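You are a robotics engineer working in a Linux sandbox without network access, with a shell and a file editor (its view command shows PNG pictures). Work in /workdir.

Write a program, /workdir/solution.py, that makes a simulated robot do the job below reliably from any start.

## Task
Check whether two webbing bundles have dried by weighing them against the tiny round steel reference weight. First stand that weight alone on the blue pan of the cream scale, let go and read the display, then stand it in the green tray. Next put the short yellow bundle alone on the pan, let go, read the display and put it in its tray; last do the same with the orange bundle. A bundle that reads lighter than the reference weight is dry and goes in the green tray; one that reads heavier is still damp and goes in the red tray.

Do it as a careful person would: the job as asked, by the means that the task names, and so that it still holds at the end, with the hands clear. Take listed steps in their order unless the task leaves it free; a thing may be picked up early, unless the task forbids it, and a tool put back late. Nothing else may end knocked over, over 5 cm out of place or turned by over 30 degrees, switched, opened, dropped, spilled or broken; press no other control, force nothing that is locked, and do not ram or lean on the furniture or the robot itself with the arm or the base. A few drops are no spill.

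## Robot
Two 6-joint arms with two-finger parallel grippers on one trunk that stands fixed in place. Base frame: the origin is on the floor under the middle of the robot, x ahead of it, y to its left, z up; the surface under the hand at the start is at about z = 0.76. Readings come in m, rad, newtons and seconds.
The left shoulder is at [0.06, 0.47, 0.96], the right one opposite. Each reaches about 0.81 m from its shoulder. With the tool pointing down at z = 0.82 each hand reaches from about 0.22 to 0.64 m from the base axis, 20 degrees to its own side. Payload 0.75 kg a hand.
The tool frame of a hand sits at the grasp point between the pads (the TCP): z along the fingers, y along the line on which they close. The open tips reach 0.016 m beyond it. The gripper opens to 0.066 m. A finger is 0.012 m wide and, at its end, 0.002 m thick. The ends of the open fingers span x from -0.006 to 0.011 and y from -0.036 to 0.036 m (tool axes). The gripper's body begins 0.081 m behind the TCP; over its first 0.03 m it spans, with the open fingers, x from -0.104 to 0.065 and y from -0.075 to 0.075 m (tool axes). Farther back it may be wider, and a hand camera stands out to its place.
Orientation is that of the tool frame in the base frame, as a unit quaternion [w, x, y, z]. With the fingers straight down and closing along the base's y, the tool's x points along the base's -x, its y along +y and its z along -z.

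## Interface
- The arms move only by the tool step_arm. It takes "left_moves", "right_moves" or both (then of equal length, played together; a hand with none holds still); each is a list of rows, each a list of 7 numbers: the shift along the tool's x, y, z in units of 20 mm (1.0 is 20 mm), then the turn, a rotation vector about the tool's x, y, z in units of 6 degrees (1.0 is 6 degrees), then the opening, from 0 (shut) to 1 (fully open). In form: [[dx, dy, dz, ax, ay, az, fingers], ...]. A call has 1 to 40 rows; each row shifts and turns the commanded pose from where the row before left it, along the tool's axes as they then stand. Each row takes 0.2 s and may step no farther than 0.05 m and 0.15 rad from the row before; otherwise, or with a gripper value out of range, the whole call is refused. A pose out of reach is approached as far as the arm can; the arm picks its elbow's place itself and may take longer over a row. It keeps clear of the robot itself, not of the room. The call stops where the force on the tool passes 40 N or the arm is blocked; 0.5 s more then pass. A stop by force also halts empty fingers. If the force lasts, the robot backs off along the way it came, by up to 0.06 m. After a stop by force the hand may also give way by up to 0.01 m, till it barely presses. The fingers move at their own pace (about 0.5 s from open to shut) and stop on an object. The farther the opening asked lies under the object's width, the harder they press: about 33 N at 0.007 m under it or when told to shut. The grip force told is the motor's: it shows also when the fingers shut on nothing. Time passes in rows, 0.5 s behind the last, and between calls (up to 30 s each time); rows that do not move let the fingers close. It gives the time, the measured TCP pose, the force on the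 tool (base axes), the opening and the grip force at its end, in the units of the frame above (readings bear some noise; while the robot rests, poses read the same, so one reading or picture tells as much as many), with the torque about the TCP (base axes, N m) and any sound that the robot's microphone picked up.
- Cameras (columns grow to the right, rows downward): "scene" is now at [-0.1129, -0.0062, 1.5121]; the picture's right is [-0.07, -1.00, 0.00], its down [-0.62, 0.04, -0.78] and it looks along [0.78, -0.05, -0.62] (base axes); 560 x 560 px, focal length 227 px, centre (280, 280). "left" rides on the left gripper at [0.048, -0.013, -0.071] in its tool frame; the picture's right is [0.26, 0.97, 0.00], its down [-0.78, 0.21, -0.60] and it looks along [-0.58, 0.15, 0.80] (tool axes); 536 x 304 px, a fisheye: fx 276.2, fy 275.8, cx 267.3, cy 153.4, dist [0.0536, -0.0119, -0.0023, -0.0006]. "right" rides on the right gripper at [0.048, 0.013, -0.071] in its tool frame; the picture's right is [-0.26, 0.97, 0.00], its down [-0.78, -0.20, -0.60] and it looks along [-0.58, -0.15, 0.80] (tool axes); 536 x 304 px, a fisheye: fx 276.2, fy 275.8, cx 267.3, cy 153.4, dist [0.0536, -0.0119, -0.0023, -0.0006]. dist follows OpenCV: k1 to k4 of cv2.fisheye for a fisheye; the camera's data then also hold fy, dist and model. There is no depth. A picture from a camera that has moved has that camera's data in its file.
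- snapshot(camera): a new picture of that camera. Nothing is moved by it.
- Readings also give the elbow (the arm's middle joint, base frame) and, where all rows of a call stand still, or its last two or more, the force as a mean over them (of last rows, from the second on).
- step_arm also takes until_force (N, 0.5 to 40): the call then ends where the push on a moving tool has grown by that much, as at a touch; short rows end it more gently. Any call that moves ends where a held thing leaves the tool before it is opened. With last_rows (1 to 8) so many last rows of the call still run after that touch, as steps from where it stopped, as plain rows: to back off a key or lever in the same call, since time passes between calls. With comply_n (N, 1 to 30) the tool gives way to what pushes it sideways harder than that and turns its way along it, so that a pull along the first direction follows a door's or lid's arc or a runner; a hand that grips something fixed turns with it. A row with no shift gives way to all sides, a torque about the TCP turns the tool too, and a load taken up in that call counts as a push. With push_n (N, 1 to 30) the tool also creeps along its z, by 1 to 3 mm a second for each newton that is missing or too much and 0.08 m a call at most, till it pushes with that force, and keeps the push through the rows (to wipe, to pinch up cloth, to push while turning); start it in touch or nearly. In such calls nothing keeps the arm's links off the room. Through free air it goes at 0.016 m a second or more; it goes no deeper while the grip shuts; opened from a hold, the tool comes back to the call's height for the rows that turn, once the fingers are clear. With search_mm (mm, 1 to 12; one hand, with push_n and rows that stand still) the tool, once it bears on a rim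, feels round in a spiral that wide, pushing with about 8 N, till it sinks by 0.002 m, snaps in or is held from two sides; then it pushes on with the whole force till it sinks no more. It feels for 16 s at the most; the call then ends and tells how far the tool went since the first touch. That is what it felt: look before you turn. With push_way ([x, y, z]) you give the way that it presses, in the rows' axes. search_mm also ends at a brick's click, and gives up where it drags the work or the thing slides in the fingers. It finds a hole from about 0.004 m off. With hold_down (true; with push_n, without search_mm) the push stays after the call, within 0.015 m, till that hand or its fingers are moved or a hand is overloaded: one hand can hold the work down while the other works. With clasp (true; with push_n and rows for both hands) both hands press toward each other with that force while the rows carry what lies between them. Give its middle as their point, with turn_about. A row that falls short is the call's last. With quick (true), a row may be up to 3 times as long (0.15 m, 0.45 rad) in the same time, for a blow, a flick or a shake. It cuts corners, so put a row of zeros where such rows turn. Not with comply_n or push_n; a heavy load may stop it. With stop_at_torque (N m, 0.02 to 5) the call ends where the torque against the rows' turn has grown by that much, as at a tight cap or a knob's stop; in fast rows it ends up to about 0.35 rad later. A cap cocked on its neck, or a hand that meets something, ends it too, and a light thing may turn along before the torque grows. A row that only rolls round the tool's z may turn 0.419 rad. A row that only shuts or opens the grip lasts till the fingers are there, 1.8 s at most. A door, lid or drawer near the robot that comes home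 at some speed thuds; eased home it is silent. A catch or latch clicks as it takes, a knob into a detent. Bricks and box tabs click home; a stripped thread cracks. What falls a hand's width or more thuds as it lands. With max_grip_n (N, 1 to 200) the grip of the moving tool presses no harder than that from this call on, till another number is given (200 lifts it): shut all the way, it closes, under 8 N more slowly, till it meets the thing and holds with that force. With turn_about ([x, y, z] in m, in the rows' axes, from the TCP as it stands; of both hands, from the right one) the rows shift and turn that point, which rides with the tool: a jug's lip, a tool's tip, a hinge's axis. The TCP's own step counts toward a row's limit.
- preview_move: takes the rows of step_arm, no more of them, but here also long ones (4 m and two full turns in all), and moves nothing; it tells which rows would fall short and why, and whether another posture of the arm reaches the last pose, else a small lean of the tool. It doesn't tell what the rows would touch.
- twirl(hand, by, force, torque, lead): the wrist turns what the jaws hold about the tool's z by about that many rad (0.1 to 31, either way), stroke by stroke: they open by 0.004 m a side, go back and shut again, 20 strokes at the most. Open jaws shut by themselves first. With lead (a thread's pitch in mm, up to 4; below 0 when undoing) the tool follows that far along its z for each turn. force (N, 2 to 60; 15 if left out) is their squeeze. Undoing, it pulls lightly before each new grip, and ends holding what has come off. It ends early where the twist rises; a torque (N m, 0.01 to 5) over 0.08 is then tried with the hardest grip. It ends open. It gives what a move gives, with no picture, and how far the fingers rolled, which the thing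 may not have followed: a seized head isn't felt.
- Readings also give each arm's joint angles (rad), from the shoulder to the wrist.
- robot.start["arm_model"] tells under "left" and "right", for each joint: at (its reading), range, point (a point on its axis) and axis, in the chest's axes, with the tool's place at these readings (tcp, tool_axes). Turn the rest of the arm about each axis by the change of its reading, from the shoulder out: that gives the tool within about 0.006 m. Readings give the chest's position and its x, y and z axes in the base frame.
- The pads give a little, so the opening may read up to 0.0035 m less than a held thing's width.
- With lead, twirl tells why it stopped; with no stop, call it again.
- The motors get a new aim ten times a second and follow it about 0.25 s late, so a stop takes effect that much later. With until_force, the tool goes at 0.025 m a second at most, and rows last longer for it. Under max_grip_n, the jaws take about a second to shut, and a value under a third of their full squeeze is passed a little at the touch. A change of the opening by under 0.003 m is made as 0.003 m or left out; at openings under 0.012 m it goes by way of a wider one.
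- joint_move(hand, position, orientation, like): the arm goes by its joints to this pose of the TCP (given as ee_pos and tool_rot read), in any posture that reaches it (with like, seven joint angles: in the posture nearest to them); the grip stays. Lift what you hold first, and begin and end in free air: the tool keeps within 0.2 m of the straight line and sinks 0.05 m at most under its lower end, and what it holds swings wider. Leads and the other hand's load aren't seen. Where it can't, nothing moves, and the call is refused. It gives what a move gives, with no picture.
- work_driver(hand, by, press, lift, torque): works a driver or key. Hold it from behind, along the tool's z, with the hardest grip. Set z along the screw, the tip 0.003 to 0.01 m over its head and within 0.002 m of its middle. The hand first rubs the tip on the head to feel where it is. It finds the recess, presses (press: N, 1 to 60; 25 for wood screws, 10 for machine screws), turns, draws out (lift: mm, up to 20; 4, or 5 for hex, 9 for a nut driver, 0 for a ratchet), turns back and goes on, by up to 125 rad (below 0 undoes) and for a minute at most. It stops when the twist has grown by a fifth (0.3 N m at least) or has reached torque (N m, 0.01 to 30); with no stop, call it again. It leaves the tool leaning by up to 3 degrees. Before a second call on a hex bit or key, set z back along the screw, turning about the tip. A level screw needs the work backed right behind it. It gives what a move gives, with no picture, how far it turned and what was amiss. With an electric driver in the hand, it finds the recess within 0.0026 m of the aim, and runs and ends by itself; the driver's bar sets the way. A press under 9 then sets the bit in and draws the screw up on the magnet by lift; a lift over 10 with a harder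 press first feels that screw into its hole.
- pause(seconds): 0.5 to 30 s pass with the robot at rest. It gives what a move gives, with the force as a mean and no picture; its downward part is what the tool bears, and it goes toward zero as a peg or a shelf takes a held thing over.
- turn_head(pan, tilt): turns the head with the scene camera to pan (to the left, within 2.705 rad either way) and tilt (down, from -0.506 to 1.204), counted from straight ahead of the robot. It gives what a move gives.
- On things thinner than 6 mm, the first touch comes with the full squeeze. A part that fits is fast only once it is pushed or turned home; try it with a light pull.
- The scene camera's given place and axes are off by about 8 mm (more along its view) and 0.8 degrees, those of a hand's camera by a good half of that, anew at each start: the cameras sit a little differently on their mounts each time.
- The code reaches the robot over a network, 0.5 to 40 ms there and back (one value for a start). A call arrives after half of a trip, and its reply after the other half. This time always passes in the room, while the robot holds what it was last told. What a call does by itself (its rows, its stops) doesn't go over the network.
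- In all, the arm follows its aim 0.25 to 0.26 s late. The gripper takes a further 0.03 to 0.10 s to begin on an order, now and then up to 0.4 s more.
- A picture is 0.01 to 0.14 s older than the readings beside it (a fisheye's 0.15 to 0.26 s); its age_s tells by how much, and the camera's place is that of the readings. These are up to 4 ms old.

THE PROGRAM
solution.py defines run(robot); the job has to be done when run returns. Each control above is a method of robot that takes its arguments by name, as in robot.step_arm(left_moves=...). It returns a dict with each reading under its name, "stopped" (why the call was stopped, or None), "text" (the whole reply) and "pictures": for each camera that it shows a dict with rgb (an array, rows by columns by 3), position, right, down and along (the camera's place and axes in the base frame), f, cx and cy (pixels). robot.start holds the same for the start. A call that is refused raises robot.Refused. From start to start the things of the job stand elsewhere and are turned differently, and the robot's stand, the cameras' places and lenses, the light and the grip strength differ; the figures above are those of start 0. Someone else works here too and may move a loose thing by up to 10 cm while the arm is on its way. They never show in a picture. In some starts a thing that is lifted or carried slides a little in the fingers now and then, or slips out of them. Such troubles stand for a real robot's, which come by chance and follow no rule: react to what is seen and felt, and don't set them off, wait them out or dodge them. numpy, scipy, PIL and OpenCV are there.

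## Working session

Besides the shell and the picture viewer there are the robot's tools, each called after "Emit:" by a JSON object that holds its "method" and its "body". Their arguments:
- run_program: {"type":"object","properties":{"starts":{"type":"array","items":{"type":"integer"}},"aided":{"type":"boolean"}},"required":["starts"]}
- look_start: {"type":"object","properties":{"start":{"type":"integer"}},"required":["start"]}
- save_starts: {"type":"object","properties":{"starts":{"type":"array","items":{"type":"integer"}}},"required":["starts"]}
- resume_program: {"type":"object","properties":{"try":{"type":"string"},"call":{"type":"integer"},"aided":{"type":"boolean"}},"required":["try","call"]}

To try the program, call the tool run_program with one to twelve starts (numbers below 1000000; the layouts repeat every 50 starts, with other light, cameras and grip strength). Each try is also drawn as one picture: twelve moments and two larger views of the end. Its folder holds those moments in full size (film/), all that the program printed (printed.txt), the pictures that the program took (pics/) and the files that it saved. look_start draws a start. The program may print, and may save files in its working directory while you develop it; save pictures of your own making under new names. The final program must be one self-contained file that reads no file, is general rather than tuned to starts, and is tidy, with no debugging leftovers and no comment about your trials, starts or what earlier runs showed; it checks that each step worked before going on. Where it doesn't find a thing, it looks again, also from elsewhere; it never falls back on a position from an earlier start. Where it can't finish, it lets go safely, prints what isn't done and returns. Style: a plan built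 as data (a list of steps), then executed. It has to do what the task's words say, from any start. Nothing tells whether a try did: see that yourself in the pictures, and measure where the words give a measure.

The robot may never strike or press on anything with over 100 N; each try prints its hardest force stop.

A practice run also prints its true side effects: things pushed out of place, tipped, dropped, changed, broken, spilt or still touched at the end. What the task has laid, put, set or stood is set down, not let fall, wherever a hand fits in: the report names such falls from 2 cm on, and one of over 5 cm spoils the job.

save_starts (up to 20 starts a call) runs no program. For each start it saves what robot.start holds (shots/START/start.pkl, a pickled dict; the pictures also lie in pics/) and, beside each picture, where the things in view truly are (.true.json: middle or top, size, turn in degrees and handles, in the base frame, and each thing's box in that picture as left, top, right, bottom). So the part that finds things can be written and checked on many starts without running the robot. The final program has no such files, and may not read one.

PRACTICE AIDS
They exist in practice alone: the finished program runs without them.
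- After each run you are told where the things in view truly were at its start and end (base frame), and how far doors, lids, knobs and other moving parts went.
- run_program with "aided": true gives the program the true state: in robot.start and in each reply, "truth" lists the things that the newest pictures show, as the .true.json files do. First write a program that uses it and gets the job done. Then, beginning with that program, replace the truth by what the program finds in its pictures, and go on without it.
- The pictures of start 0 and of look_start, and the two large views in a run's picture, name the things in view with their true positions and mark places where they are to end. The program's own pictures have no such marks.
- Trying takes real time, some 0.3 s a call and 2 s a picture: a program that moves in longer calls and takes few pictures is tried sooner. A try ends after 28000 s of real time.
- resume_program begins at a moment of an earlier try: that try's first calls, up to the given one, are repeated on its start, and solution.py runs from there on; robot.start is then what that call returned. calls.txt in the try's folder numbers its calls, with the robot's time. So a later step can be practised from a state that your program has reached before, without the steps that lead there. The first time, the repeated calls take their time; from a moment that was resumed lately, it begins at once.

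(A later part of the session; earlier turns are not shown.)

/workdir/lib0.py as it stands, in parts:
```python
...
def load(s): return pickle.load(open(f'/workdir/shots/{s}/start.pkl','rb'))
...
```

View /workdir/v/m.png

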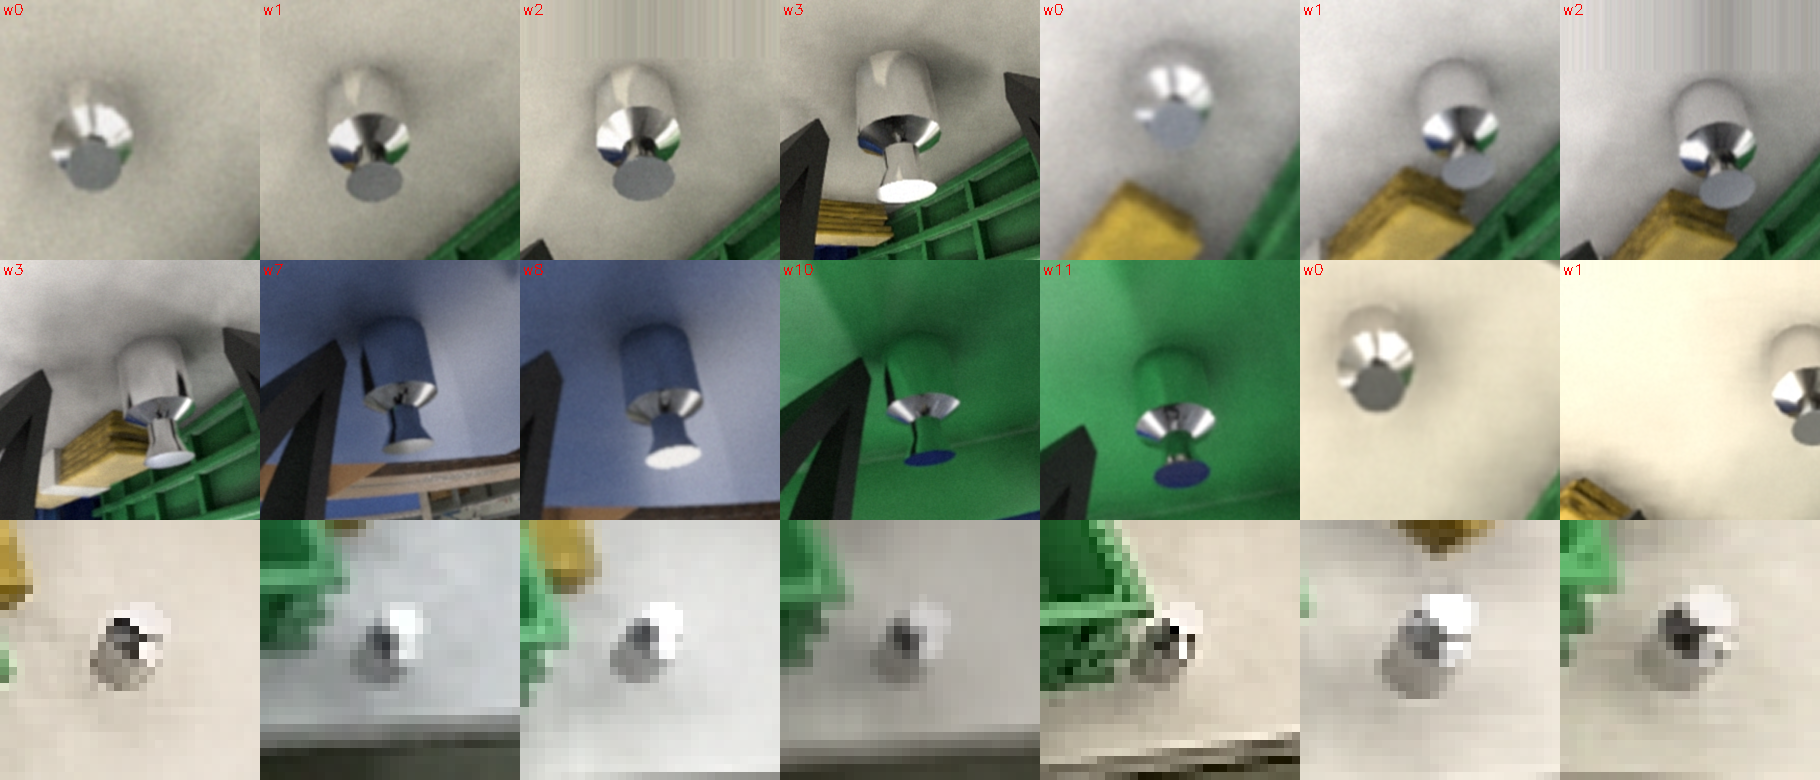

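```bash
cd /workdir && ls && cat dev.py && cat lib0.py && cat vis0.py
```

```text
__pycache__
col.py
dev.py
fing.py
fr.py
lib0.py
mont.py
pics
pnp0.py
runs
shots
solution.py
start0
tab.py
v
vis0.py
import numpy as np, pickle
from scipy.spatial.transform import Rotation as Rot
def rv(w): return Rot.from_rotvec(w).as_matrix()
def lg(R): return Rot.from_matrix(R).as_rotvec()
def pose(r,h):
    q=r[h+'_tool_rot']; return np.array(r[h+'_ee_pos']),Rot.from_quat([q[1],q[2],q[3],q[0]]).as_matrix()
def ori(az,tilt):
    return (Rot.from_euler('z',az,degrees=True)*Rot.from_euler('y',180-tilt,degrees=True)).as_matrix()
J=[0,1,3,4,5,6]
class Kin:
    def __init__(s,start,h):
        m=start['arm_model'][h]; C=np.array(start['chest axes']).T; c=np.array(start['chest position'])
        s.at=np.array(m['at'])[J]; s.pt=np.array(m['point'])[J]@C.T+c; s.ax=np.array(m['axis'])[J]@C.T; s.ax/=np.linalg.norm(s.ax,axis=1)[:,None]
        s.tcp=C@m['tcp']+c; s.R=Rot.from_matrix(C@np.array(m['tool_axes']).T).as_matrix(); s.rng=np.array(m['range'])[J]
    def fk(s,q):
        R=np.eye(3); t=np.zeros(3); P=[];A=[]
        Rs=Rot.from_rotvec(s.ax*(q-s.at)[:,None]).as_matrix()
        for i in range(6):
            P.append(R@s.pt[i]+t); A.append(R@s.ax[i])
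            t=t+R@(s.pt[i]-Rs[i]@s.pt[i]); R=R@Rs[i]
        p=R@s.tcp+t; A=np.array(A)
        return p,R@s.R,np.vstack([np.cross(A,p-np.array(P)).T,A.T])
    def ik(s,p,R,q):
        q=np.array(q,float)
        for _ in range(40):
            a,B,Jm=s.fk(q); e=np.r_[p-a,lg(R@B.T)]
            if np.abs(e).max()<1e-5: break
            d=Jm.T@np.linalg.solve(Jm@Jm.T+1e-5*np.eye(6),e); q+=d*min(1,0.4/np.abs(d).max())
        return q
def rows(p0,R0,p1,R1,g,step=0.03,ang=0.12):
    w=lg(R0.T@R1)
    n=max(1,int(np.ceil(max(np.linalg.norm(p1-p0)/step,np.linalg.norm(w)/ang))))
    out=[];R=R0
    for i in range(n):
        out.append([*(R.T@(p1-p0)/n/0.02),*(w/n/np.radians(6)),g]); R=R@rv(w/n)
    return [[float(x) for x in r] for r in out]
class Arm:
    def __init__(s,robot,h,log):
        s.robot,s.h,s.log=robot,h,log; s.p,s.R=pose(robot.start,h); s.g=1; s.r=robot.start; s.kin=Kin(robot.start,h)
    def m(s): return pose(s.r,s.h)
    def go(s,p1,R1=None,g=None,tag='',step=0.03,**kw):
        h=s.h; p1=np.array(p1,float); R1=s.R if R1 is None else R1; s.g=s.g if g is None else g
        r=s.robot.step_arm(**{h+'_moves':rows(s.p,s.R,p1,R1,s.g,step)},**kw); s.p,s.R=p1,R1; s.r=r
        m,Rm=pose(r,h)
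        print(h[0],tag,'t',r['time'],'at',np.round(m,3),'err',np.round((m-s.p)*1000,1),np.round(np.degrees(lg(Rm@s.R.T)),1),'F',r[h+'_contact_force'],r[h+'_opening'],r[h+'_gripper_force'],r['stopped'] or '')
        s.log.append(dict(kind='move',h=h,tag=tag,p=s.p,R=s.R,r=r))
        if r['stopped']: s.p,s.R=m,Rm
        return r
    def to(s,p,R=None,n=2,**kw):
        s.go(p,R,**kw)
        for _ in range(n): s.go(s.p+np.array(p)-s.m()[0],tag='corr')
    def snap(s,tag,cam=None):
        r=s.robot.snapshot(camera=cam or s.h); s.log.append(dict(kind='snap',h=s.h,cam=cam or s.h,tag=tag,pic=r['pictures'][cam or s.h],r=s.r,truth=r.get('truth'))); return r
def find(T,name,L=None):
    for t in T:
        if t['name']==name and (L is None or abs(t['size'][0]-L)<1e-3 and t['size'][2]<0.035): return t
def Rz(a): return rv([0,0,a])
def Ry(a): return rv([0,a,0])
SG={'right':np.ones(6),'left':np.array([-1,1,1,-1,1,-1.])}
SH={'right':np.array([0.06,-0.47,0.96]),'left':np.array([0.06,0.47,0.96])}
L1=np.hypot(0.3,0.06); A1=np.arctan2(0.06,0.3)
def afk(h,q):
    q=q*SG[h]; R=Rz(q[0])@Ry(q[1]+q[2]); w=SH[h]+Rz(q[0])@Ry(q[1])@[0.06,0,0.3]+R@[0,0,0.3]
    R=R@Rz(q[3])@Ry(q[4])@Rz(q[5]); return w+0.2*R[:,2],R
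def aik(h,p,R):
    w=p-0.2*R[:,2]-SH[h]; d=np.linalg.norm(w); c=(d*d-L1*L1-0.09)/(2*L1*0.3)
    if c>1: return None
    b=np.arccos(c); q1=np.arctan2(w[1],w[0]); q2=np.arctan2(np.hypot(w[0],w[1]),w[2])-np.arctan2(0.3*np.sin(b),L1+0.3*np.cos(b))-A1; q3=b+A1
    M=(Rz(q1)@Ry(q2+q3)).T@R
    return np.array([q1,q2,q3,np.arctan2(M[1,2],M[0,2]),np.arccos(M[2,2]),np.arctan2(M[2,1],-M[2,0])])*SG[h]
def lookp(h,target,az,tilt,dist,a=20):
    R=ori(az,tilt); c=np.array([0.048,0.013 if h=='right' else -0.013,-0.071]); a=np.radians(a)
    d=np.array([-np.sin(a),-0.1 if h=='right' else 0.1,np.cos(a)]); d/=np.linalg.norm(d)
    return np.array(target)-R@(c+dist*d),R
def ok(h,p,R):
    q=aik(h,np.array(p,float),R); return q is not None and q[2]>0.5 and 0.25<q[4]<2.1 and abs(q[5])<2.9
def anchor(a,p,R):
    x,y,z,w=Rot.from_matrix(R).as_quat()
    a.r=a.robot.joint_move(hand=a.h,position=[float(v) for v in p],orientation=[float(v) for v in (w,x,y,z)]); a.p,a.R=np.array(p,float),R
    print('anchor',a.m()[0]-a.p,a.r['time'],a.r['text'].split('\n')[-1])
    a.log.append(dict(kind='move',h=a.h,tag='anchor',p=a.p,R=a.R,r=a.r))
import numpy as np, pickle, json, cv2
from scipy.spatial.transform import Rotation as Rot
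def load(s): return pickle.load(open(f'/workdir/shots/{s}/start.pkl','rb'))
def truth(s,c): return json.load(open(f'/workdir/shots/{s}/pics/000_{c}.true.json'))['things']
def proj_cam(p,X):
    if p.get('model')=='fisheye':
        r=np.hypot(X[...,0],X[...,1]); th=np.arctan2(r,X[...,2]); k=p['dist']; t2=th*th
        td=th*(1+t2*(k[0]+t2*(k[1]+t2*(k[2]+t2*k[3])))); s=td/np.maximum(r,1e-9)
        return np.stack([p['cx']+p['f']*X[...,0]*s,p['cy']+p['fy']*X[...,1]*s],-1)
    return np.stack([p['cx']+p['f']*X[...,0]/X[...,2],p['cy']+p['f']*X[...,1]/X[...,2]],-1)
def camR(p): 
    R=np.array([p['right'],p['down'],p['along']]).T
    u,_,v=np.linalg.svd(R); return u@v
def corners(t):
    s=np.array(t['size'])/2; R=Rot.from_euler('z',t['yaw'],degrees=True).as_matrix()
    return np.array([[a,b,c] for a in(-1,1) for b in(-1,1) for c in(-1,1)])*s@R.T+t['centre']
def pose(r,h):
    q=r[h+'_tool_rot']; return np.array(r[h+'_ee_pos']),Rot.from_quat([q[1],q[2],q[3],q[0]]).as_matrix()
from lib0 import *
from scipy.optimize import least_squares
def rv(w): return Rot.from_rotvec(w).as_matrix()
def rays(p,uv):
    x=(uv[:,0]-p['cx'])/p['f']; y=(uv[:,1]-p['cy'])/p.get('fy',p['f'])
    if p.get('model')=='fisheye':
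        td=np.hypot(x,y); th=td.copy(); k=p['dist']
        for _ in range(6):
            t2=th*th; th=td/(1+t2*(k[0]+t2*(k[1]+t2*(k[2]+t2*k[3]))))
        s=np.sin(th)/np.maximum(td,1e-9); return np.c_[x*s,y*s,np.cos(th)]
    d=np.c_[x,y,np.ones(len(x))]; return d/np.linalg.norm(d,axis=1)[:,None]
COL={'green':(128,26,60),'red':(1,11,80),'orange':(22,10,80),'yellow':(49,13,80),'pan':(222,16,35)}
def mask(rgb,c):
    hsv=cv2.cvtColor(cv2.GaussianBlur(rgb,(0,0),0.7),cv2.COLOR_RGB2HSV_FULL).astype(float); h0,w,s=COL[c]
    m=(np.abs((hsv[...,0]*360/256-h0+180)%360-180)<w)&(hsv[...,1]>s)&(hsv[...,2]>45)
    return cv2.morphologyEx(m.astype(np.uint8),cv2.MORPH_OPEN,np.ones((3,3)))
SIG=np.array([[a,b,c] for a in(-1,1) for b in(-1,1) for c in(-1,1)])
EDG=[(k,i,si,j,sj) for k,i,j in [(0,1,2),(1,2,0),(2,0,1)] for si in(-1,1) for sj in(-1,1)]
def sil(c,half):
    N=[]
    for k,i,si,j,sj in EDG:
        if (si*c[i]>half[i])!=(sj*c[j]>half[j]):
            a=np.zeros(3); a[i]=si*half[i]; a[j]=sj*half[j]; n=np.cross(np.eye(3)[k],a-c); n/=np.linalg.norm(n)
            N.append(n if n@c>0 else -n)
    return np.array(N)
def contour(p,m,seed):
    n,lab,st,_=cv2.connectedComponentsWithStats(m)
    keep=[i for i in range(1,n) if st[i,4]>30 and (seed[lab==i].mean()>0.6)]
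    m=np.isin(lab,keep).astype(np.uint8)
    cs,_=cv2.findContours(m,cv2.RETR_EXTERNAL,cv2.CHAIN_APPROX_NONE)
    uv=np.vstack([c[:,0] for c in cs]); H,W=m.shape
    v=p['rgb'].max(2); dark=cv2.morphologyEx(((v<62)).astype(np.uint8),cv2.MORPH_OPEN,np.ones((5,5))); dark=cv2.dilate(dark,np.ones((9,9)))
    ok=(uv[:,0]>1)&(uv[:,0]<W-2)&(uv[:,1]>1)&(uv[:,1]<H-2)&(dark[uv[:,1],uv[:,0]]==0)
    return uv[ok][::2].astype(float)
if __name__=='__main__':
  np.set_printoptions(suppress=True,precision=1,linewidth=200)
  import sys; sys.path.insert(0,'/workdir'); from dev import find
  ims=[]; out=[]
  for s in [2,3]:
    D=pickle.load(open(f'/workdir/runs/007_start{s}/log.pkl','rb')); T=D['start']['truth']
    for e in D['log']:
        if e['kind']!='snap' or e['tag'] not in('tray','pan'): continue
        p=e['pic']; h=e['h']; P,Rt=pose(e['r'],h); Rc=camR(p)
        if e['tag']=='tray':
            c='green' if h=='right' else 'red'; ctr=np.array(find(T,'green pass tray' if h=='right' else 'red reject tray')['top']); ctr[2]=0.79; half=np.array([0.112,0.122,0.03])
        else: c='pan'; ctr=np.array(find(T,'counting scale pan')['top'])-[0,0,0.004]; half=np.array([0.11,0.13,0.004])
        yy,xx=np.mgrid[:304,:536]; dd=rays(p,np.c_[xx.ravel(),yy.ravel()].astype(float))@Rc.T
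        seed=((dd@sil(p['position']-ctr,half).T).max(1)<0.06).reshape(304,536)
        m=mask(p['rgb'],c)&((dd@sil(p['position']-ctr,half).T).max(1)<0.12).reshape(304,536)
        uv=contour(p,m,seed); d=rays(p,uv)@Rc.T
        def res(x):
            R=rv(x[3:]); cc=P+R@(p['position']-P)+x[:3]
            return np.r_[((d@R.T)@sil(cc-ctr,half).T).max(1)*276+0.5,x[:3]/0.02,x[3:]/0.2]
        x=np.zeros(6)
        for sc in (8,3,1): r=least_squares(res,x,loss='cauchy',f_scale=sc,x_scale=0.01); x=r.x
        w=np.abs(r.fun[:-6])<2
        print(s,h[0],e['tag'],np.array(e['r'][h+'_joint angles'])[[0,1,3,4,5,6]],'t',x[:3]*1000,'w',np.degrees(x[3:]),'wtool',np.degrees(Rt.T@x[3:]),f'{w.mean():.2f} {np.sqrt(np.mean(r.fun[:-6][w]**2)):.2f}')
        im=p['rgb'].copy()
        for (u,v),k in zip(uv.astype(int),w): cv2.circle(im,(u,v),1,(255,255,0) if k else (255,0,255),-1)
        ims.append(im)
  ims=ims[::7][:12]
  cv2.imwrite('/workdir/v/m.png',np.vstack([np.hstack(ims[i:i+3]) for i in range(0,12,3)])[...,::-1])
```

```bash
cd /workdir && cat fing.py && cat solution.py && ls runs && python -c "
import pickle
s=pickle.load(open('shots/0/start.pkl','rb'))
print(s.keys())
for k,v in s.items():
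    if k not in('pictures','text'): print(k,v)
for c,p in s['pictures'].items():
    print(c,{k:(v if k!='rgb' else v.shape) for k,v in p.items()})
"
```

```text
from lib0 import *
from vis0 import rays,rv
from scipy.optimize import least_squares
from scipy.ndimage import map_coordinates
np.set_printoptions(suppress=True,precision=2,linewidth=200)
M={}
for h in ['left','right']:
    Ps=[];Rs=[]
    for s in [2,3]:
        for e in pickle.load(open(f'/workdir/runs/007_start{s}/log.pkl','rb'))['log']:
            if e['kind']=='snap' and e['cam']==h and e['h']==h and e['tag'] in('tray','pan'):
                P,R=pose(e['r'],h); Ps.append(R.T@(e['pic']['position']-P)); Rs.append(R.T@camR(e['pic']))
    M[h]=(np.mean(Ps,0),Rot.from_matrix(Rs).mean().as_matrix()); print(h,M[h][0]*1000,np.std(Ps,0)*1000)
p0=load(1)['pictures']['right']
def bp(uv,y):
    d=M['right'][1]@rays(p0,np.array([uv],float))[0]; return M['right'][0]+d*(y-M['right'][0][1])/d[1]
print([bp(uv,y)*1000 for uv,y in [((359,89),.033),((360,110),.033),((412,215),.033),((181,133),-.033),((190,152),-.033),((183,215),-.033)]])
V=np.array([[16,40,-10],[8.3,33,17],[-2,33,17],[-11,36,-25]])/1000

def cam(h,x): return M[h][0]+x[:3],rv(x[3:])@M[h][1]
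def samples(V):
    P=[];T=[]
    for sg in (1,-1):
        W=V*[1,sg,1]
        for i,n in enumerate((14,6,14)):
            for t in np.linspace(0.15 if i==1 else 0.06,0.85 if i==1 else 0.94,n): P.append(W[i]+t*(W[i+1]-W[i])); T.append((W[i+1]-W[i])*sg)
    return np.array(P),np.array(T)
def pn(p,h,x,V):
    c,R=cam(h,x); P,T=samples(V); a=proj_cam(p,(P-c)@R); t=proj_cam(p,(P+0.01*T-c)@R)-a; t/=np.linalg.norm(t,axis=1)[:,None]
    return a,np.c_[-t[:,1],t[:,0]]
def find(p,h,V,x):
    g=cv2.GaussianBlur(p['rgb'].max(2).astype(np.float32),(0,0),0.8)
    S=lambda uv: map_coordinates(g,[uv[...,1],uv[...,0]],order=1,mode='nearest')
    a,n=pn(p,h,x,V)
    sh=np.mgrid[-24:25,-24:25].reshape(2,-1).T
    half=len(a)//2
    for k in (slice(0,half),slice(half,None)):
        o=S(a[k]+sh[:,None]+2.5*n[k]); i=S(a[k]+sh[:,None]-2.5*n[k]); a[k]+=sh[np.argmax(np.clip((o-i)/(i+20),-0.3,0.7).sum(1))]
    for w in (7,4,2.5):
        t=np.arange(-w,w+.01,0.25); Q=a[:,None]+t[:,None]*n[:,None]; G=S(Q+n[:,None])-S(Q-n[:,None]); j=G.argmax(1); e=Q[np.arange(len(a)),j]; ok=G.max(1)>8
        def res(x):
            a,n=pn(p,h,x,V); return np.r_[((a-e)*n).sum(1)[ok],x[:3]/0.004,x[3:]/0.007]
        r=least_squares(res,x,loss='cauchy',f_scale=1,x_scale=0.01); x=r.x; a,n=pn(p,h,x,V)
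    return x,e,ok&(np.abs(((a-e)*n).sum(1))<2.5),np.sqrt(np.mean(np.minimum(r.fun[:-6]**2,4)))
pics=[(h,load(s)['pictures'][h]) for s in range(50) for h in ['left','right']]
for it in range(4):
    F=[find(p,h,V,np.zeros(6)) for h,p in pics]
    X=np.array([f[0] for f in F]); print(it,'rms',np.median([f[3] for f in F]),np.max([f[3] for f in F]),'mean',X[::2].mean(0)*1000,X[1::2].mean(0)*1000,'sd',X.std(0)*1000)
    free=np.ones((4,3),bool); free[0,2]=free[3,2]=free[1,1]=free[2,1]=False
    # reduced Gauss-Newton on the vertices, mounts marginalised
    for _ in range(3):
        H=0;b=0
        for (h,p),f,x in zip(pics,F,X):
            def res(z):
                W=V.copy(); W[free]+=z[6:]; xx=x+z[:6]; a,n=pn(p,h,xx,W); return np.r_[((a-f[1])*n).sum(1)[f[2]],xx[:3]/0.003,xx[3:]/0.005]
            z=np.zeros(14); r0=res(z); Jm=np.array([(res(z+1e-6*np.eye(14)[i])-r0)/1e-6 for i in range(14)]).T
            A=Jm.T@Jm; g=Jm.T@r0; K=A[6:,:6]@np.linalg.inv(A[:6,:6]); H=H+A[6:,6:]-K@A[:6,6:]; b=b+g[6:]-K@g[:6]
        V[free]-=np.linalg.solve(H+1e3*np.eye(8),b)
    print(V*1000)
ims=[]
for i in np.argsort([-f[3] for f in F])[[0,1,2,50,51,52]]:
    h,p=pics[i]; a,n=pn(p,h,F[i][0],V); im=cv2.resize(np.clip(255*(p['rgb']/255.)**0.6,0,255).astype(np.uint8),None,fx=2,fy=2)
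    for u,v in a: cv2.circle(im,(int(2*u+1),int(2*v+1)),1,(255,0,0),-1)
    ims.append(im[100:440,180:900])
cv2.imwrite('v/m.png',np.hstack([np.vstack(ims[:3]),np.vstack(ims[3:])])[...,::-1])
import sys; sys.path.insert(0,'/workdir')
from dev import *
def run(robot):
    log=[]
    try: main(robot,log)
    finally: pickle.dump(dict(log=log,start=robot.start),open('log.pkl','wb'))
def main(robot,log):
    T=robot.start['truth']; A=np.array; rng=np.random.default_rng(0)
    W=A(find(T,'check weight')['centre']); pan=A(find(T,'counting scale pan')['top']); G=A(find(T,'green pass tray')['top']); Rd=A(find(T,'red reject tray')['top'])
    Y=find(T,'webbing bundle',0.154); O=find(T,'webbing bundle',0.19)
    L=Arm(robot,'left',log); R=Arm(robot,'right',log)
    def go(a,p,Rm=None,**kw):
        if not ok(a.h,p,a.R if Rm is None else Rm): print('SKIP',p); return False
        a.go(p,Rm,**kw); return True
    anchor(L,[0.27,0.40,1.08],ori(0,0)); anchor(R,[0.27,-0.45,1.08],ori(0,0))
    R.snap('scene','scene')
    for a,tray,s in [(R,G,1),(L,Rd,-1)]:
        for az,t,d in [(0,0,.33),(0,20,.33),(45,0,.30),(90,0,.30),(90,25,.28),(-40,0,.30),(20,25,.22),(20,0,.22)]:
            p,Rm=lookp(a.h,tray+[0,0,0.03],s*az,t,d,24)
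            if go(a,p,Rm): a.snap('tray')
        for k in range(24):
            d=rng.normal(size=3); d*=rng.choice([0.002,0.005,0.015])/np.linalg.norm(d)
            if k==0: p0=a.p.copy()
            go(a,0.5*(a.p+p0)+d if k%4==0 else a.p+d,a.R@rv(rng.normal(size=3)*0.01),tag='rnd')
            if k%6==5: a.snap('tray')
        go(a,a.p+[0,0,0.06])
        for az,t,d in [(45,10,.35),(45,30,.30),(80,25,.30),(20,25,.30),(45,30,.22)]:
            p,Rm=lookp(a.h,pan+[-0.02,-s*0.03,0],s*az,t,d,24)
            if go(a,p,Rm): a.snap('pan')
        p0=pan+[-0.07,-s*0.08,0.06]; go(a,p0,ori(s*45,30)); a.snap('pan')
        for k in range(24):
            d=rng.normal(size=3); d*=rng.choice([0.002,0.005,0.015])/np.linalg.norm(d)
            go(a,0.5*(a.p+p0)+d if k%2==0 else a.p+d,a.R@rv(rng.normal(size=3)*0.01),tag='rnd')
            if k%6==5: a.snap('pan')
        go(a,[0.27,-s*0.42,1.08],ori(0,0))
    D=A([0.385,pan[1]+0.04,0.83])
    go(L,*lookp('left',D,-30,15,0.22)); L.snap('disp')
    def down(a,P):
        go(a,P+[0,0,0.03]); go(a,P-[0,0,0.012],step=0.008,tag='down'); go(a,a.m()[0],tag='relax'); go(a,a.p,g=1,tag='open')
    Rw=ori(45,25)
    go(R,W+[-0.04,-0.04,0.16],ori(45,0)); R.snap('w0')
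    go(R,W+[-0.03,-0.03,0.07],Rw); R.snap('w1')
    R.to(W+[0,0,0.045],Rw); R.snap('w2')
    R.to(W+[0,0,0.001],Rw); R.snap('w3')
    R.go(R.p,g=0,tag='shut'); R.go(R.p,tag='wait'); R.snap('w4'); h=R.m()[0][2]-0.76
    R.go(R.p+[0,0,0.15],tag='lift'); R.snap('w5')
    down(R,pan+[-0.07,-0.09,h]); R.snap('w7'); Pm=R.m()[0]; L.snap('disp')
    go(R,Pm-0.05*Rw[:,2]); R.snap('w8'); L.snap('disp')
    R.to(Pm); R.go(R.p,g=0,tag='shut'); R.go(R.p,tag='wait'); R.go(R.p+[-0.01,-0.01,0.04])
    P=G+[-0.0,0.05,h]; go(R,P+[0,0,0.13],ori(10,25)); R.snap('w9'); down(R,P); R.snap('w10'); R.go(R.p+[0,0,0.05]); R.snap('w11'); R.go(R.p+[0,0,0.10])
    az=(Y['yaw']+45)%180-45; c=A(Y['centre']); u=A([np.cos(np.radians(az)),np.sin(np.radians(az)),0])
    go(R,c-0.08*u+[0,0,0.16],ori(az,0)); R.snap('y0')
    Ry_=ori(az,27); c=c-0.03*u
    go(R,c+[0,0,0.09],Ry_); R.snap('y1'); R.to(c+[0,0,0.045]); R.snap('y2'); R.to(c+[0,0,0.008],g=0.9); R.snap('y3')
    R.go(R.p,g=0,tag='shut'); R.go(R.p,tag='wait'); R.snap('y4'); h=R.m()[0][2]-0.76
    R.go(R.p+[0,0,0.15],tag='lift'); R.snap('y5')
    P=pan+[-0.058,-0.078,h]; go(R,P+[-0.01,-0.01,0.04],ori(45,27)); R.snap('y6')
    down(R,P); R.snap('y7'); Pm=R.m()[0]
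    go(R,Pm-0.05*R.R[:,2]); R.snap('y8'); L.snap('disp')
    R.to(Pm); R.go(R.p,g=0,tag='shut'); R.go(R.p,tag='wait'); R.go(R.p+[-0.01,-0.01,0.04])
    P=G+[-0.025,-0.03,h]; go(R,P+[0,0,0.13],ori(0,27)); R.snap('y9'); down(R,P); R.snap('y10'); R.go(R.p+[0,0,0.16])
    P=pan+[-0.07,-0.09,0.04]; go(R,P,ori(45,25),g=0)
    for k in range(14):
        go(R,P-[0,0,0.027+0.001*k],tag='press'); L.snap('disp')
    go(R,P); go(R,[0.3,-0.1,1.0],ori(0,0),g=1)
    for az in [0,90]:
        go(R,[0.36,-0.06,1.0],ori(az,0)); go(L,[0.36,0.22,1.04],ori(-90,50)); L.snap('hand'); L.snap('hand','scene')
002_start1
005_start0
006_start1
007_start2
007_start3
dict_keys(['stopped', 'text', 'time', 'left_ee_pos', 'left_tool_rot', 'left_contact_force', 'left_moment', 'left_opening', 'left_gripper_force', 'left_joint angles', 'left_elbow', 'right_ee_pos', 'right_tool_rot', 'right_contact_force', 'right_moment', 'right_opening', 'right_gripper_force', 'right_joint angles', 'right_elbow', 'chest position', 'chest axes', 'head pan, tilt', 'pictures', 'arm_model'])
stopped None
time 0.0
left_ee_pos [0.2766, 0.0881, 1.0753]
left_tool_rot [-0.003, 0.001, 1.0, 0.005]
left_contact_force [-0.7, 0.2, 0.4]
left_moment [0.02, 0.04, -0.01]
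left_opening 0.0661
left_gripper_force 0.0
left_joint angles [1.056, 0.298, 0.0, 1.121, 0.0, 1.737, 1.052]
left_elbow [0.131, 0.3441, 1.229]
right_ee_pos [0.3024, -0.1849, 1.1231]
right_tool_rot [-0.004, -0.001, 1.0, -0.003]
right_contact_force [0.2, 0.2, 1.0]
right_moment [0.03, -0.01, -0.02]
right_opening 0.0661
right_gripper_force 0.1
right_joint angles [0.866, 0.084, 0.0, 1.257, 0.002, 1.813, 0.864]
right_elbow [0.1151, -0.4061, 1.254]
chest position [0.0, 0.0001, 0.96]
chest axes [[1.0, 0.0004, 0.0], [-0.0004, 1.0, 0.0], [0.0, 0.0, 1.0]]
head pan, tilt [-0.066, 0.67]
arm_model {'left': {'at': [1.05558, 0.29828, 0.0, 1.11998, -0.00035, 1.73573, 1.05313], 'range': [[-3.05433, 3.05433], [-1.81514, 1.22173], [0.0, 0.0], [0.03491, 3.10669], [-3.05433, 3.05433], [-1.8326, 2.19911], [-3.05433, 3.05433]], 'point': [[0.06, 0.47, -0.048], [0.06, 0.47, 0.0], [0.06, 0.47, 0.0], [0.1315, 0.3438, 0.2693], [0.2289, 0.1718, 0.2997], [0.2776, 0.0857, 0.3149], [0.277, 0.0869, 0.2101]], 'axis': [[0.0, 0.0, -1.0], [0.8702, 0.4928, 0.0], [0.0, 0.0, 0.0], [0.8702, 0.4928, 0.0], [-0.4871, 0.86, -0.152], [0.8701, 0.4928, 0.0004], [0.0058, -0.0109, 0.9999]], 'slides': [False, False, False, False, False, False, False], 'tcp': [0.2765, 0.0879, 0.1151], 'tool_axes': [[-1.0, 0.0015, 0.005], [0.0015, 0.9999, 0.0109], [-0.005, 0.0109, -0.9999]]}, 'right': {'at': [0.86568, 0.08343, 0.0, 1.25611, 0.0014, 1.81357, 0.86324], 'range': [[-3.05433, 3.05433], [-1.81514, 1.22173], [0.0, 0.0], [0.03491, 3.10669], [-3.05433, 3.05433], [-1.8326, 2.19911], [-3.05433, 3.05433]], 'point': [[0.06, -0.47, -0.0481], [0.06, -0.47, 0.0], [0.06, -0.47, 0.0], [0.1147, -0.4058, 0.294], [0.2409, -0.2575, 0.3398], [0.304, -0.1834, 0.3628], [0.3031, -0.1842, 0.258]], 'axis': [[0.0, 0.0, 1.0], [-0.7615, 0.6482, 0.0], [0.0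, 0.0, 0.0], [-0.7615, 0.6482, 0.0], [0.6309, 0.7412, 0.2292], [-0.7617, 0.6479, 0.0014], [-0.0085, -0.0079, -0.9999]], 'slides': [False, False, False, False, False, False, False], 'tcp': [0.3023, -0.185, 0.163], 'tool_axes': [[-1.0, -0.0018, 0.0078], [-0.0019, 1.0, -0.0078], [-0.0077, -0.0079, -0.9999]]}}
scene {'position': array([-0.1129, -0.0062,  1.5121]), 'right': array([-0.0655, -0.9979,  0.    ]), 'down': array([-0.6202,  0.0407, -0.7834]), 'along': array([ 0.7817, -0.0513, -0.6216]), 'f': 227.1, 'cx': 280.0, 'cy': 280.0, 'age_s': 0.049, 'rgb': (560, 560, 3)}
right {'position': array([ 0.2548, -0.1719,  1.1946]), 'right': array([ 0.2542,  0.9671, -0.0113]), 'down': array([ 0.7806, -0.1983,  0.5928]), 'along': array([ 0.571 , -0.1595, -0.8053]), 'f': 276.2, 'cx': 267.3, 'cy': 153.4, 'fy': 275.8, 'dist': array([ 0.0536, -0.0119, -0.0023, -0.0006]), 'model': 'fisheye', 'age_s': 0.217, 'rgb': (304, 536, 3)}
left {'position': array([0.2289, 0.075 , 1.1451]), 'right': array([-0.2544,  0.967 ,  0.0105]), 'down': array([0.7787, 0.1984, 0.5951]), 'along': array([ 0.5734,  0.1596, -0.8035]), 'f': 276.2, 'cx': 267.3, 'cy': 153.4, 'fy': 275.8, 'dist': array([ 0.0536, -0.0119, -0.0023, -0.0006]), 'model': 'fisheye', 'age_s': 0.174, 'rgb': (304, 536, 3)}
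```

View /workdir/start0/pics/000_scene.png

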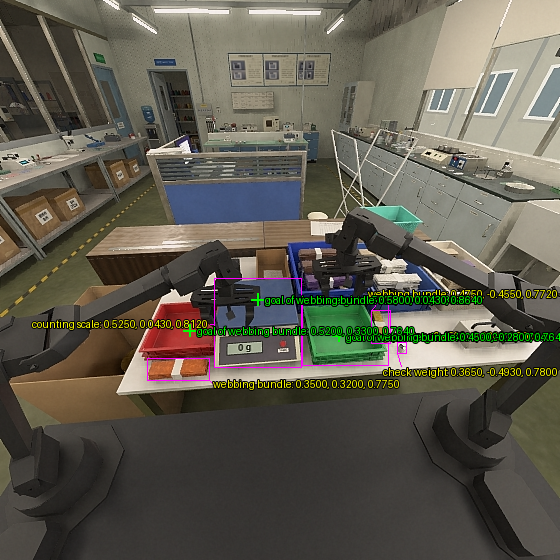

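```bash
cd /workdir && python -c "
import pickle,json
from lib0 import *
D=pickle.load(open('runs/007_start3/log.pkl','rb'))
for t in D['start']['truth']: print(t)
print([ (e['tag'],e['cam']) for e in D['log'] if e['kind']=='snap'])
"; ls runs/007_start3 runs/007_start3/film | head -40
```

```text
{'name': 'check weight', 'centre': [0.357, -0.461, 0.78], 'size': [0.024, 0.024, 0.04], 'yaw': -13.0, 'tilt': 0, 'foot_top_z': [0.76, 0.8]}
{'name': 'counting scale pan', 'top': [0.58, 0.042, 0.864], 'size': [0.26, 0.22], 'yaw': -90.0}
{'name': 'green pass tray', 'top': [0.45, -0.28, 0.764], 'size': [0.204, 0.184], 'yaw': 90.0}
{'name': 'webbing bundle', 'centre': [0.475, -0.455, 0.772], 'size': [0.154, 0.04, 0.025], 'yaw': 170.0, 'tilt': 0, 'foot_top_z': [0.76, 0.785]}
{'name': 'webbing bundle', 'centre': [0.324, 0.341, 0.775], 'size': [0.19, 0.06, 0.03], 'yaw': -100.0, 'tilt': 0, 'foot_top_z': [0.76, 0.79]}
{'name': 'red reject tray', 'top': [0.52, 0.33, 0.764], 'size': [0.204, 0.184], 'yaw': 90.0}
{'name': 'counting scale tare button', 'centre': [0.383, -0.048, 0.829], 'handles': [[0.382, -0.048, 0.831]], 'moves': 'slides', 'axis': [0.48, 0.0, -0.87], 'now': -0.0, 'shut_open': [0.0, 0.004]}
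{'name': 'pass tray', 'centre': [0.45, -0.28, 0.79], 'size': [0.244, 0.224, 0.06], 'yaw': 90.0, 'tilt': 0, 'foot_top_z': [0.76, 0.82]}
{'name': 'counting scale', 'centre': [0.525, 0.042, 0.812], 'size': [0.31, 0.38, 0.104], 'yaw': -90.0, 'tilt': 0, 'foot_top_z': [0.76, 0.864]}
{'name': 'webbing bundle', 'centre': [0.679, -0.28, 0.864], 'size': [0.199, 0.06, 0.04], 'yaw': 92.0, 'tilt': 0, 'foot_top_z': [0.844, 0.884]}
{'name': 'reject tray', 'centre': [0.52, 0.33, 0.79], 'size': [0.244, 0.224, 0.06], 'yaw': 90.0, 'tilt': 0, 'foot_top_z': [0.76, 0.82]}
{'name': 'webbing bundle', 'centre': [0.679, -0.28, 0.784], 'size': [0.199, 0.06, 0.04], 'yaw': 90.0, 'tilt': 0, 'foot_top_z': [0.764, 0.804]}
[('scene', 'scene'), ('tray', 'right'), ('tray', 'right'), ('tray', 'right'), ('tray', 'right'), ('tray', 'right'), ('tray', 'right'), ('tray', 'right'), ('tray', 'right'), ('tray', 'right'), ('tray', 'right'), ('tray', 'right'), ('tray', 'right'), ('pan', 'right'), ('pan', 'right'), ('pan', 'right'), ('pan', 'right'), ('pan', 'right'), ('pan', 'right'), ('pan', 'right'), ('pan', 'right'), ('pan', 'right'), ('tray', 'left'), ('tray', 'left'), ('tray', 'left'), ('tray', 'left'), ('tray', 'left'), ('tray', 'left'), ('tray', 'left'), ('tray', 'left'), ('tray', 'left'), ('tray', 'left'), ('tray', 'left'), ('tray', 'left'), ('pan', 'left'), ('pan', 'left'), ('pan', 'left'), ('pan', 'left'), ('pan', 'left'), ('pan', 'left'), ('pan', 'left'), ('pan', 'left'), ('pan', 'left'), ('pan', 'left'), ('disp', 'left'), ('w0', 'right'), ('w1', 'right'), ('w2', 'right'), ('w3', 'right'), ('w4', 'right'), ('w5', 'right'), ('w7', 'right'), ('disp', 'left'), ('w8', 'right'), ('disp', 'left'), ('w9', 'right'), ('w10', 'right'), ('w11', 'right'), ('y0', 'right'), ('y1', 'right'), ('y2', 'right'), ('y3', 'right'),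 ('y4', 'right'), ('y5', 'right'), ('y6', 'right'), ('y7', 'right'), ('y8', 'right'), ('disp', 'left'), ('y9', 'right'), ('y10', 'right'), ('disp', 'left'), ('disp', 'left'), ('disp', 'left'), ('disp', 'left'), ('disp', 'left'), ('disp', 'left'), ('disp', 'left'), ('disp', 'left'), ('disp', 'left'), ('disp', 'left'), ('disp', 'left'), ('disp', 'left'), ('disp', 'left'), ('disp', 'left'), ('hand', 'left'), ('hand', 'scene'), ('hand', 'left'), ('hand', 'scene')]
runs/007_start3:
calls.txt
film
film.png
log.pkl
pics
printed.txt
solution.py

runs/007_start3/film:
00_0s.png
01_17s.png
02_32s.png
03_54s.png
04_69s.png
05_88s.png
06_104s.png
07_124s.png
08_147s.png
09_187s.png
10_220s.png
11_234s.png
```

```bash
cd /workdir && python -c "
import pickle,cv2,numpy as np
D=pickle.load(open('runs/007_start3/log.pkl','rb'))
S={}
for e in D['log']:
    if e['kind']=='snap': S.setdefault(e['tag'],e)
tags=['w0','w1','w2','w3','w4','w5','w7','w8','w9','w10','w11','y0']
ims=[S[t]['pic']['rgb'] for t in tags]
cv2.imwrite('v/m.png',np.vstack([np.hstack(ims[i:i+3]) for i in range(0,12,3)])[...,::-1])
cv2.imwrite('v/s.png',cv2.resize(S['scene']['pic']['rgb'][220:420,90:490],None,fx=4,fy=4,interpolation=cv2.INTER_CUBIC)[...,::-1])
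"
```

```text
(no output)
```

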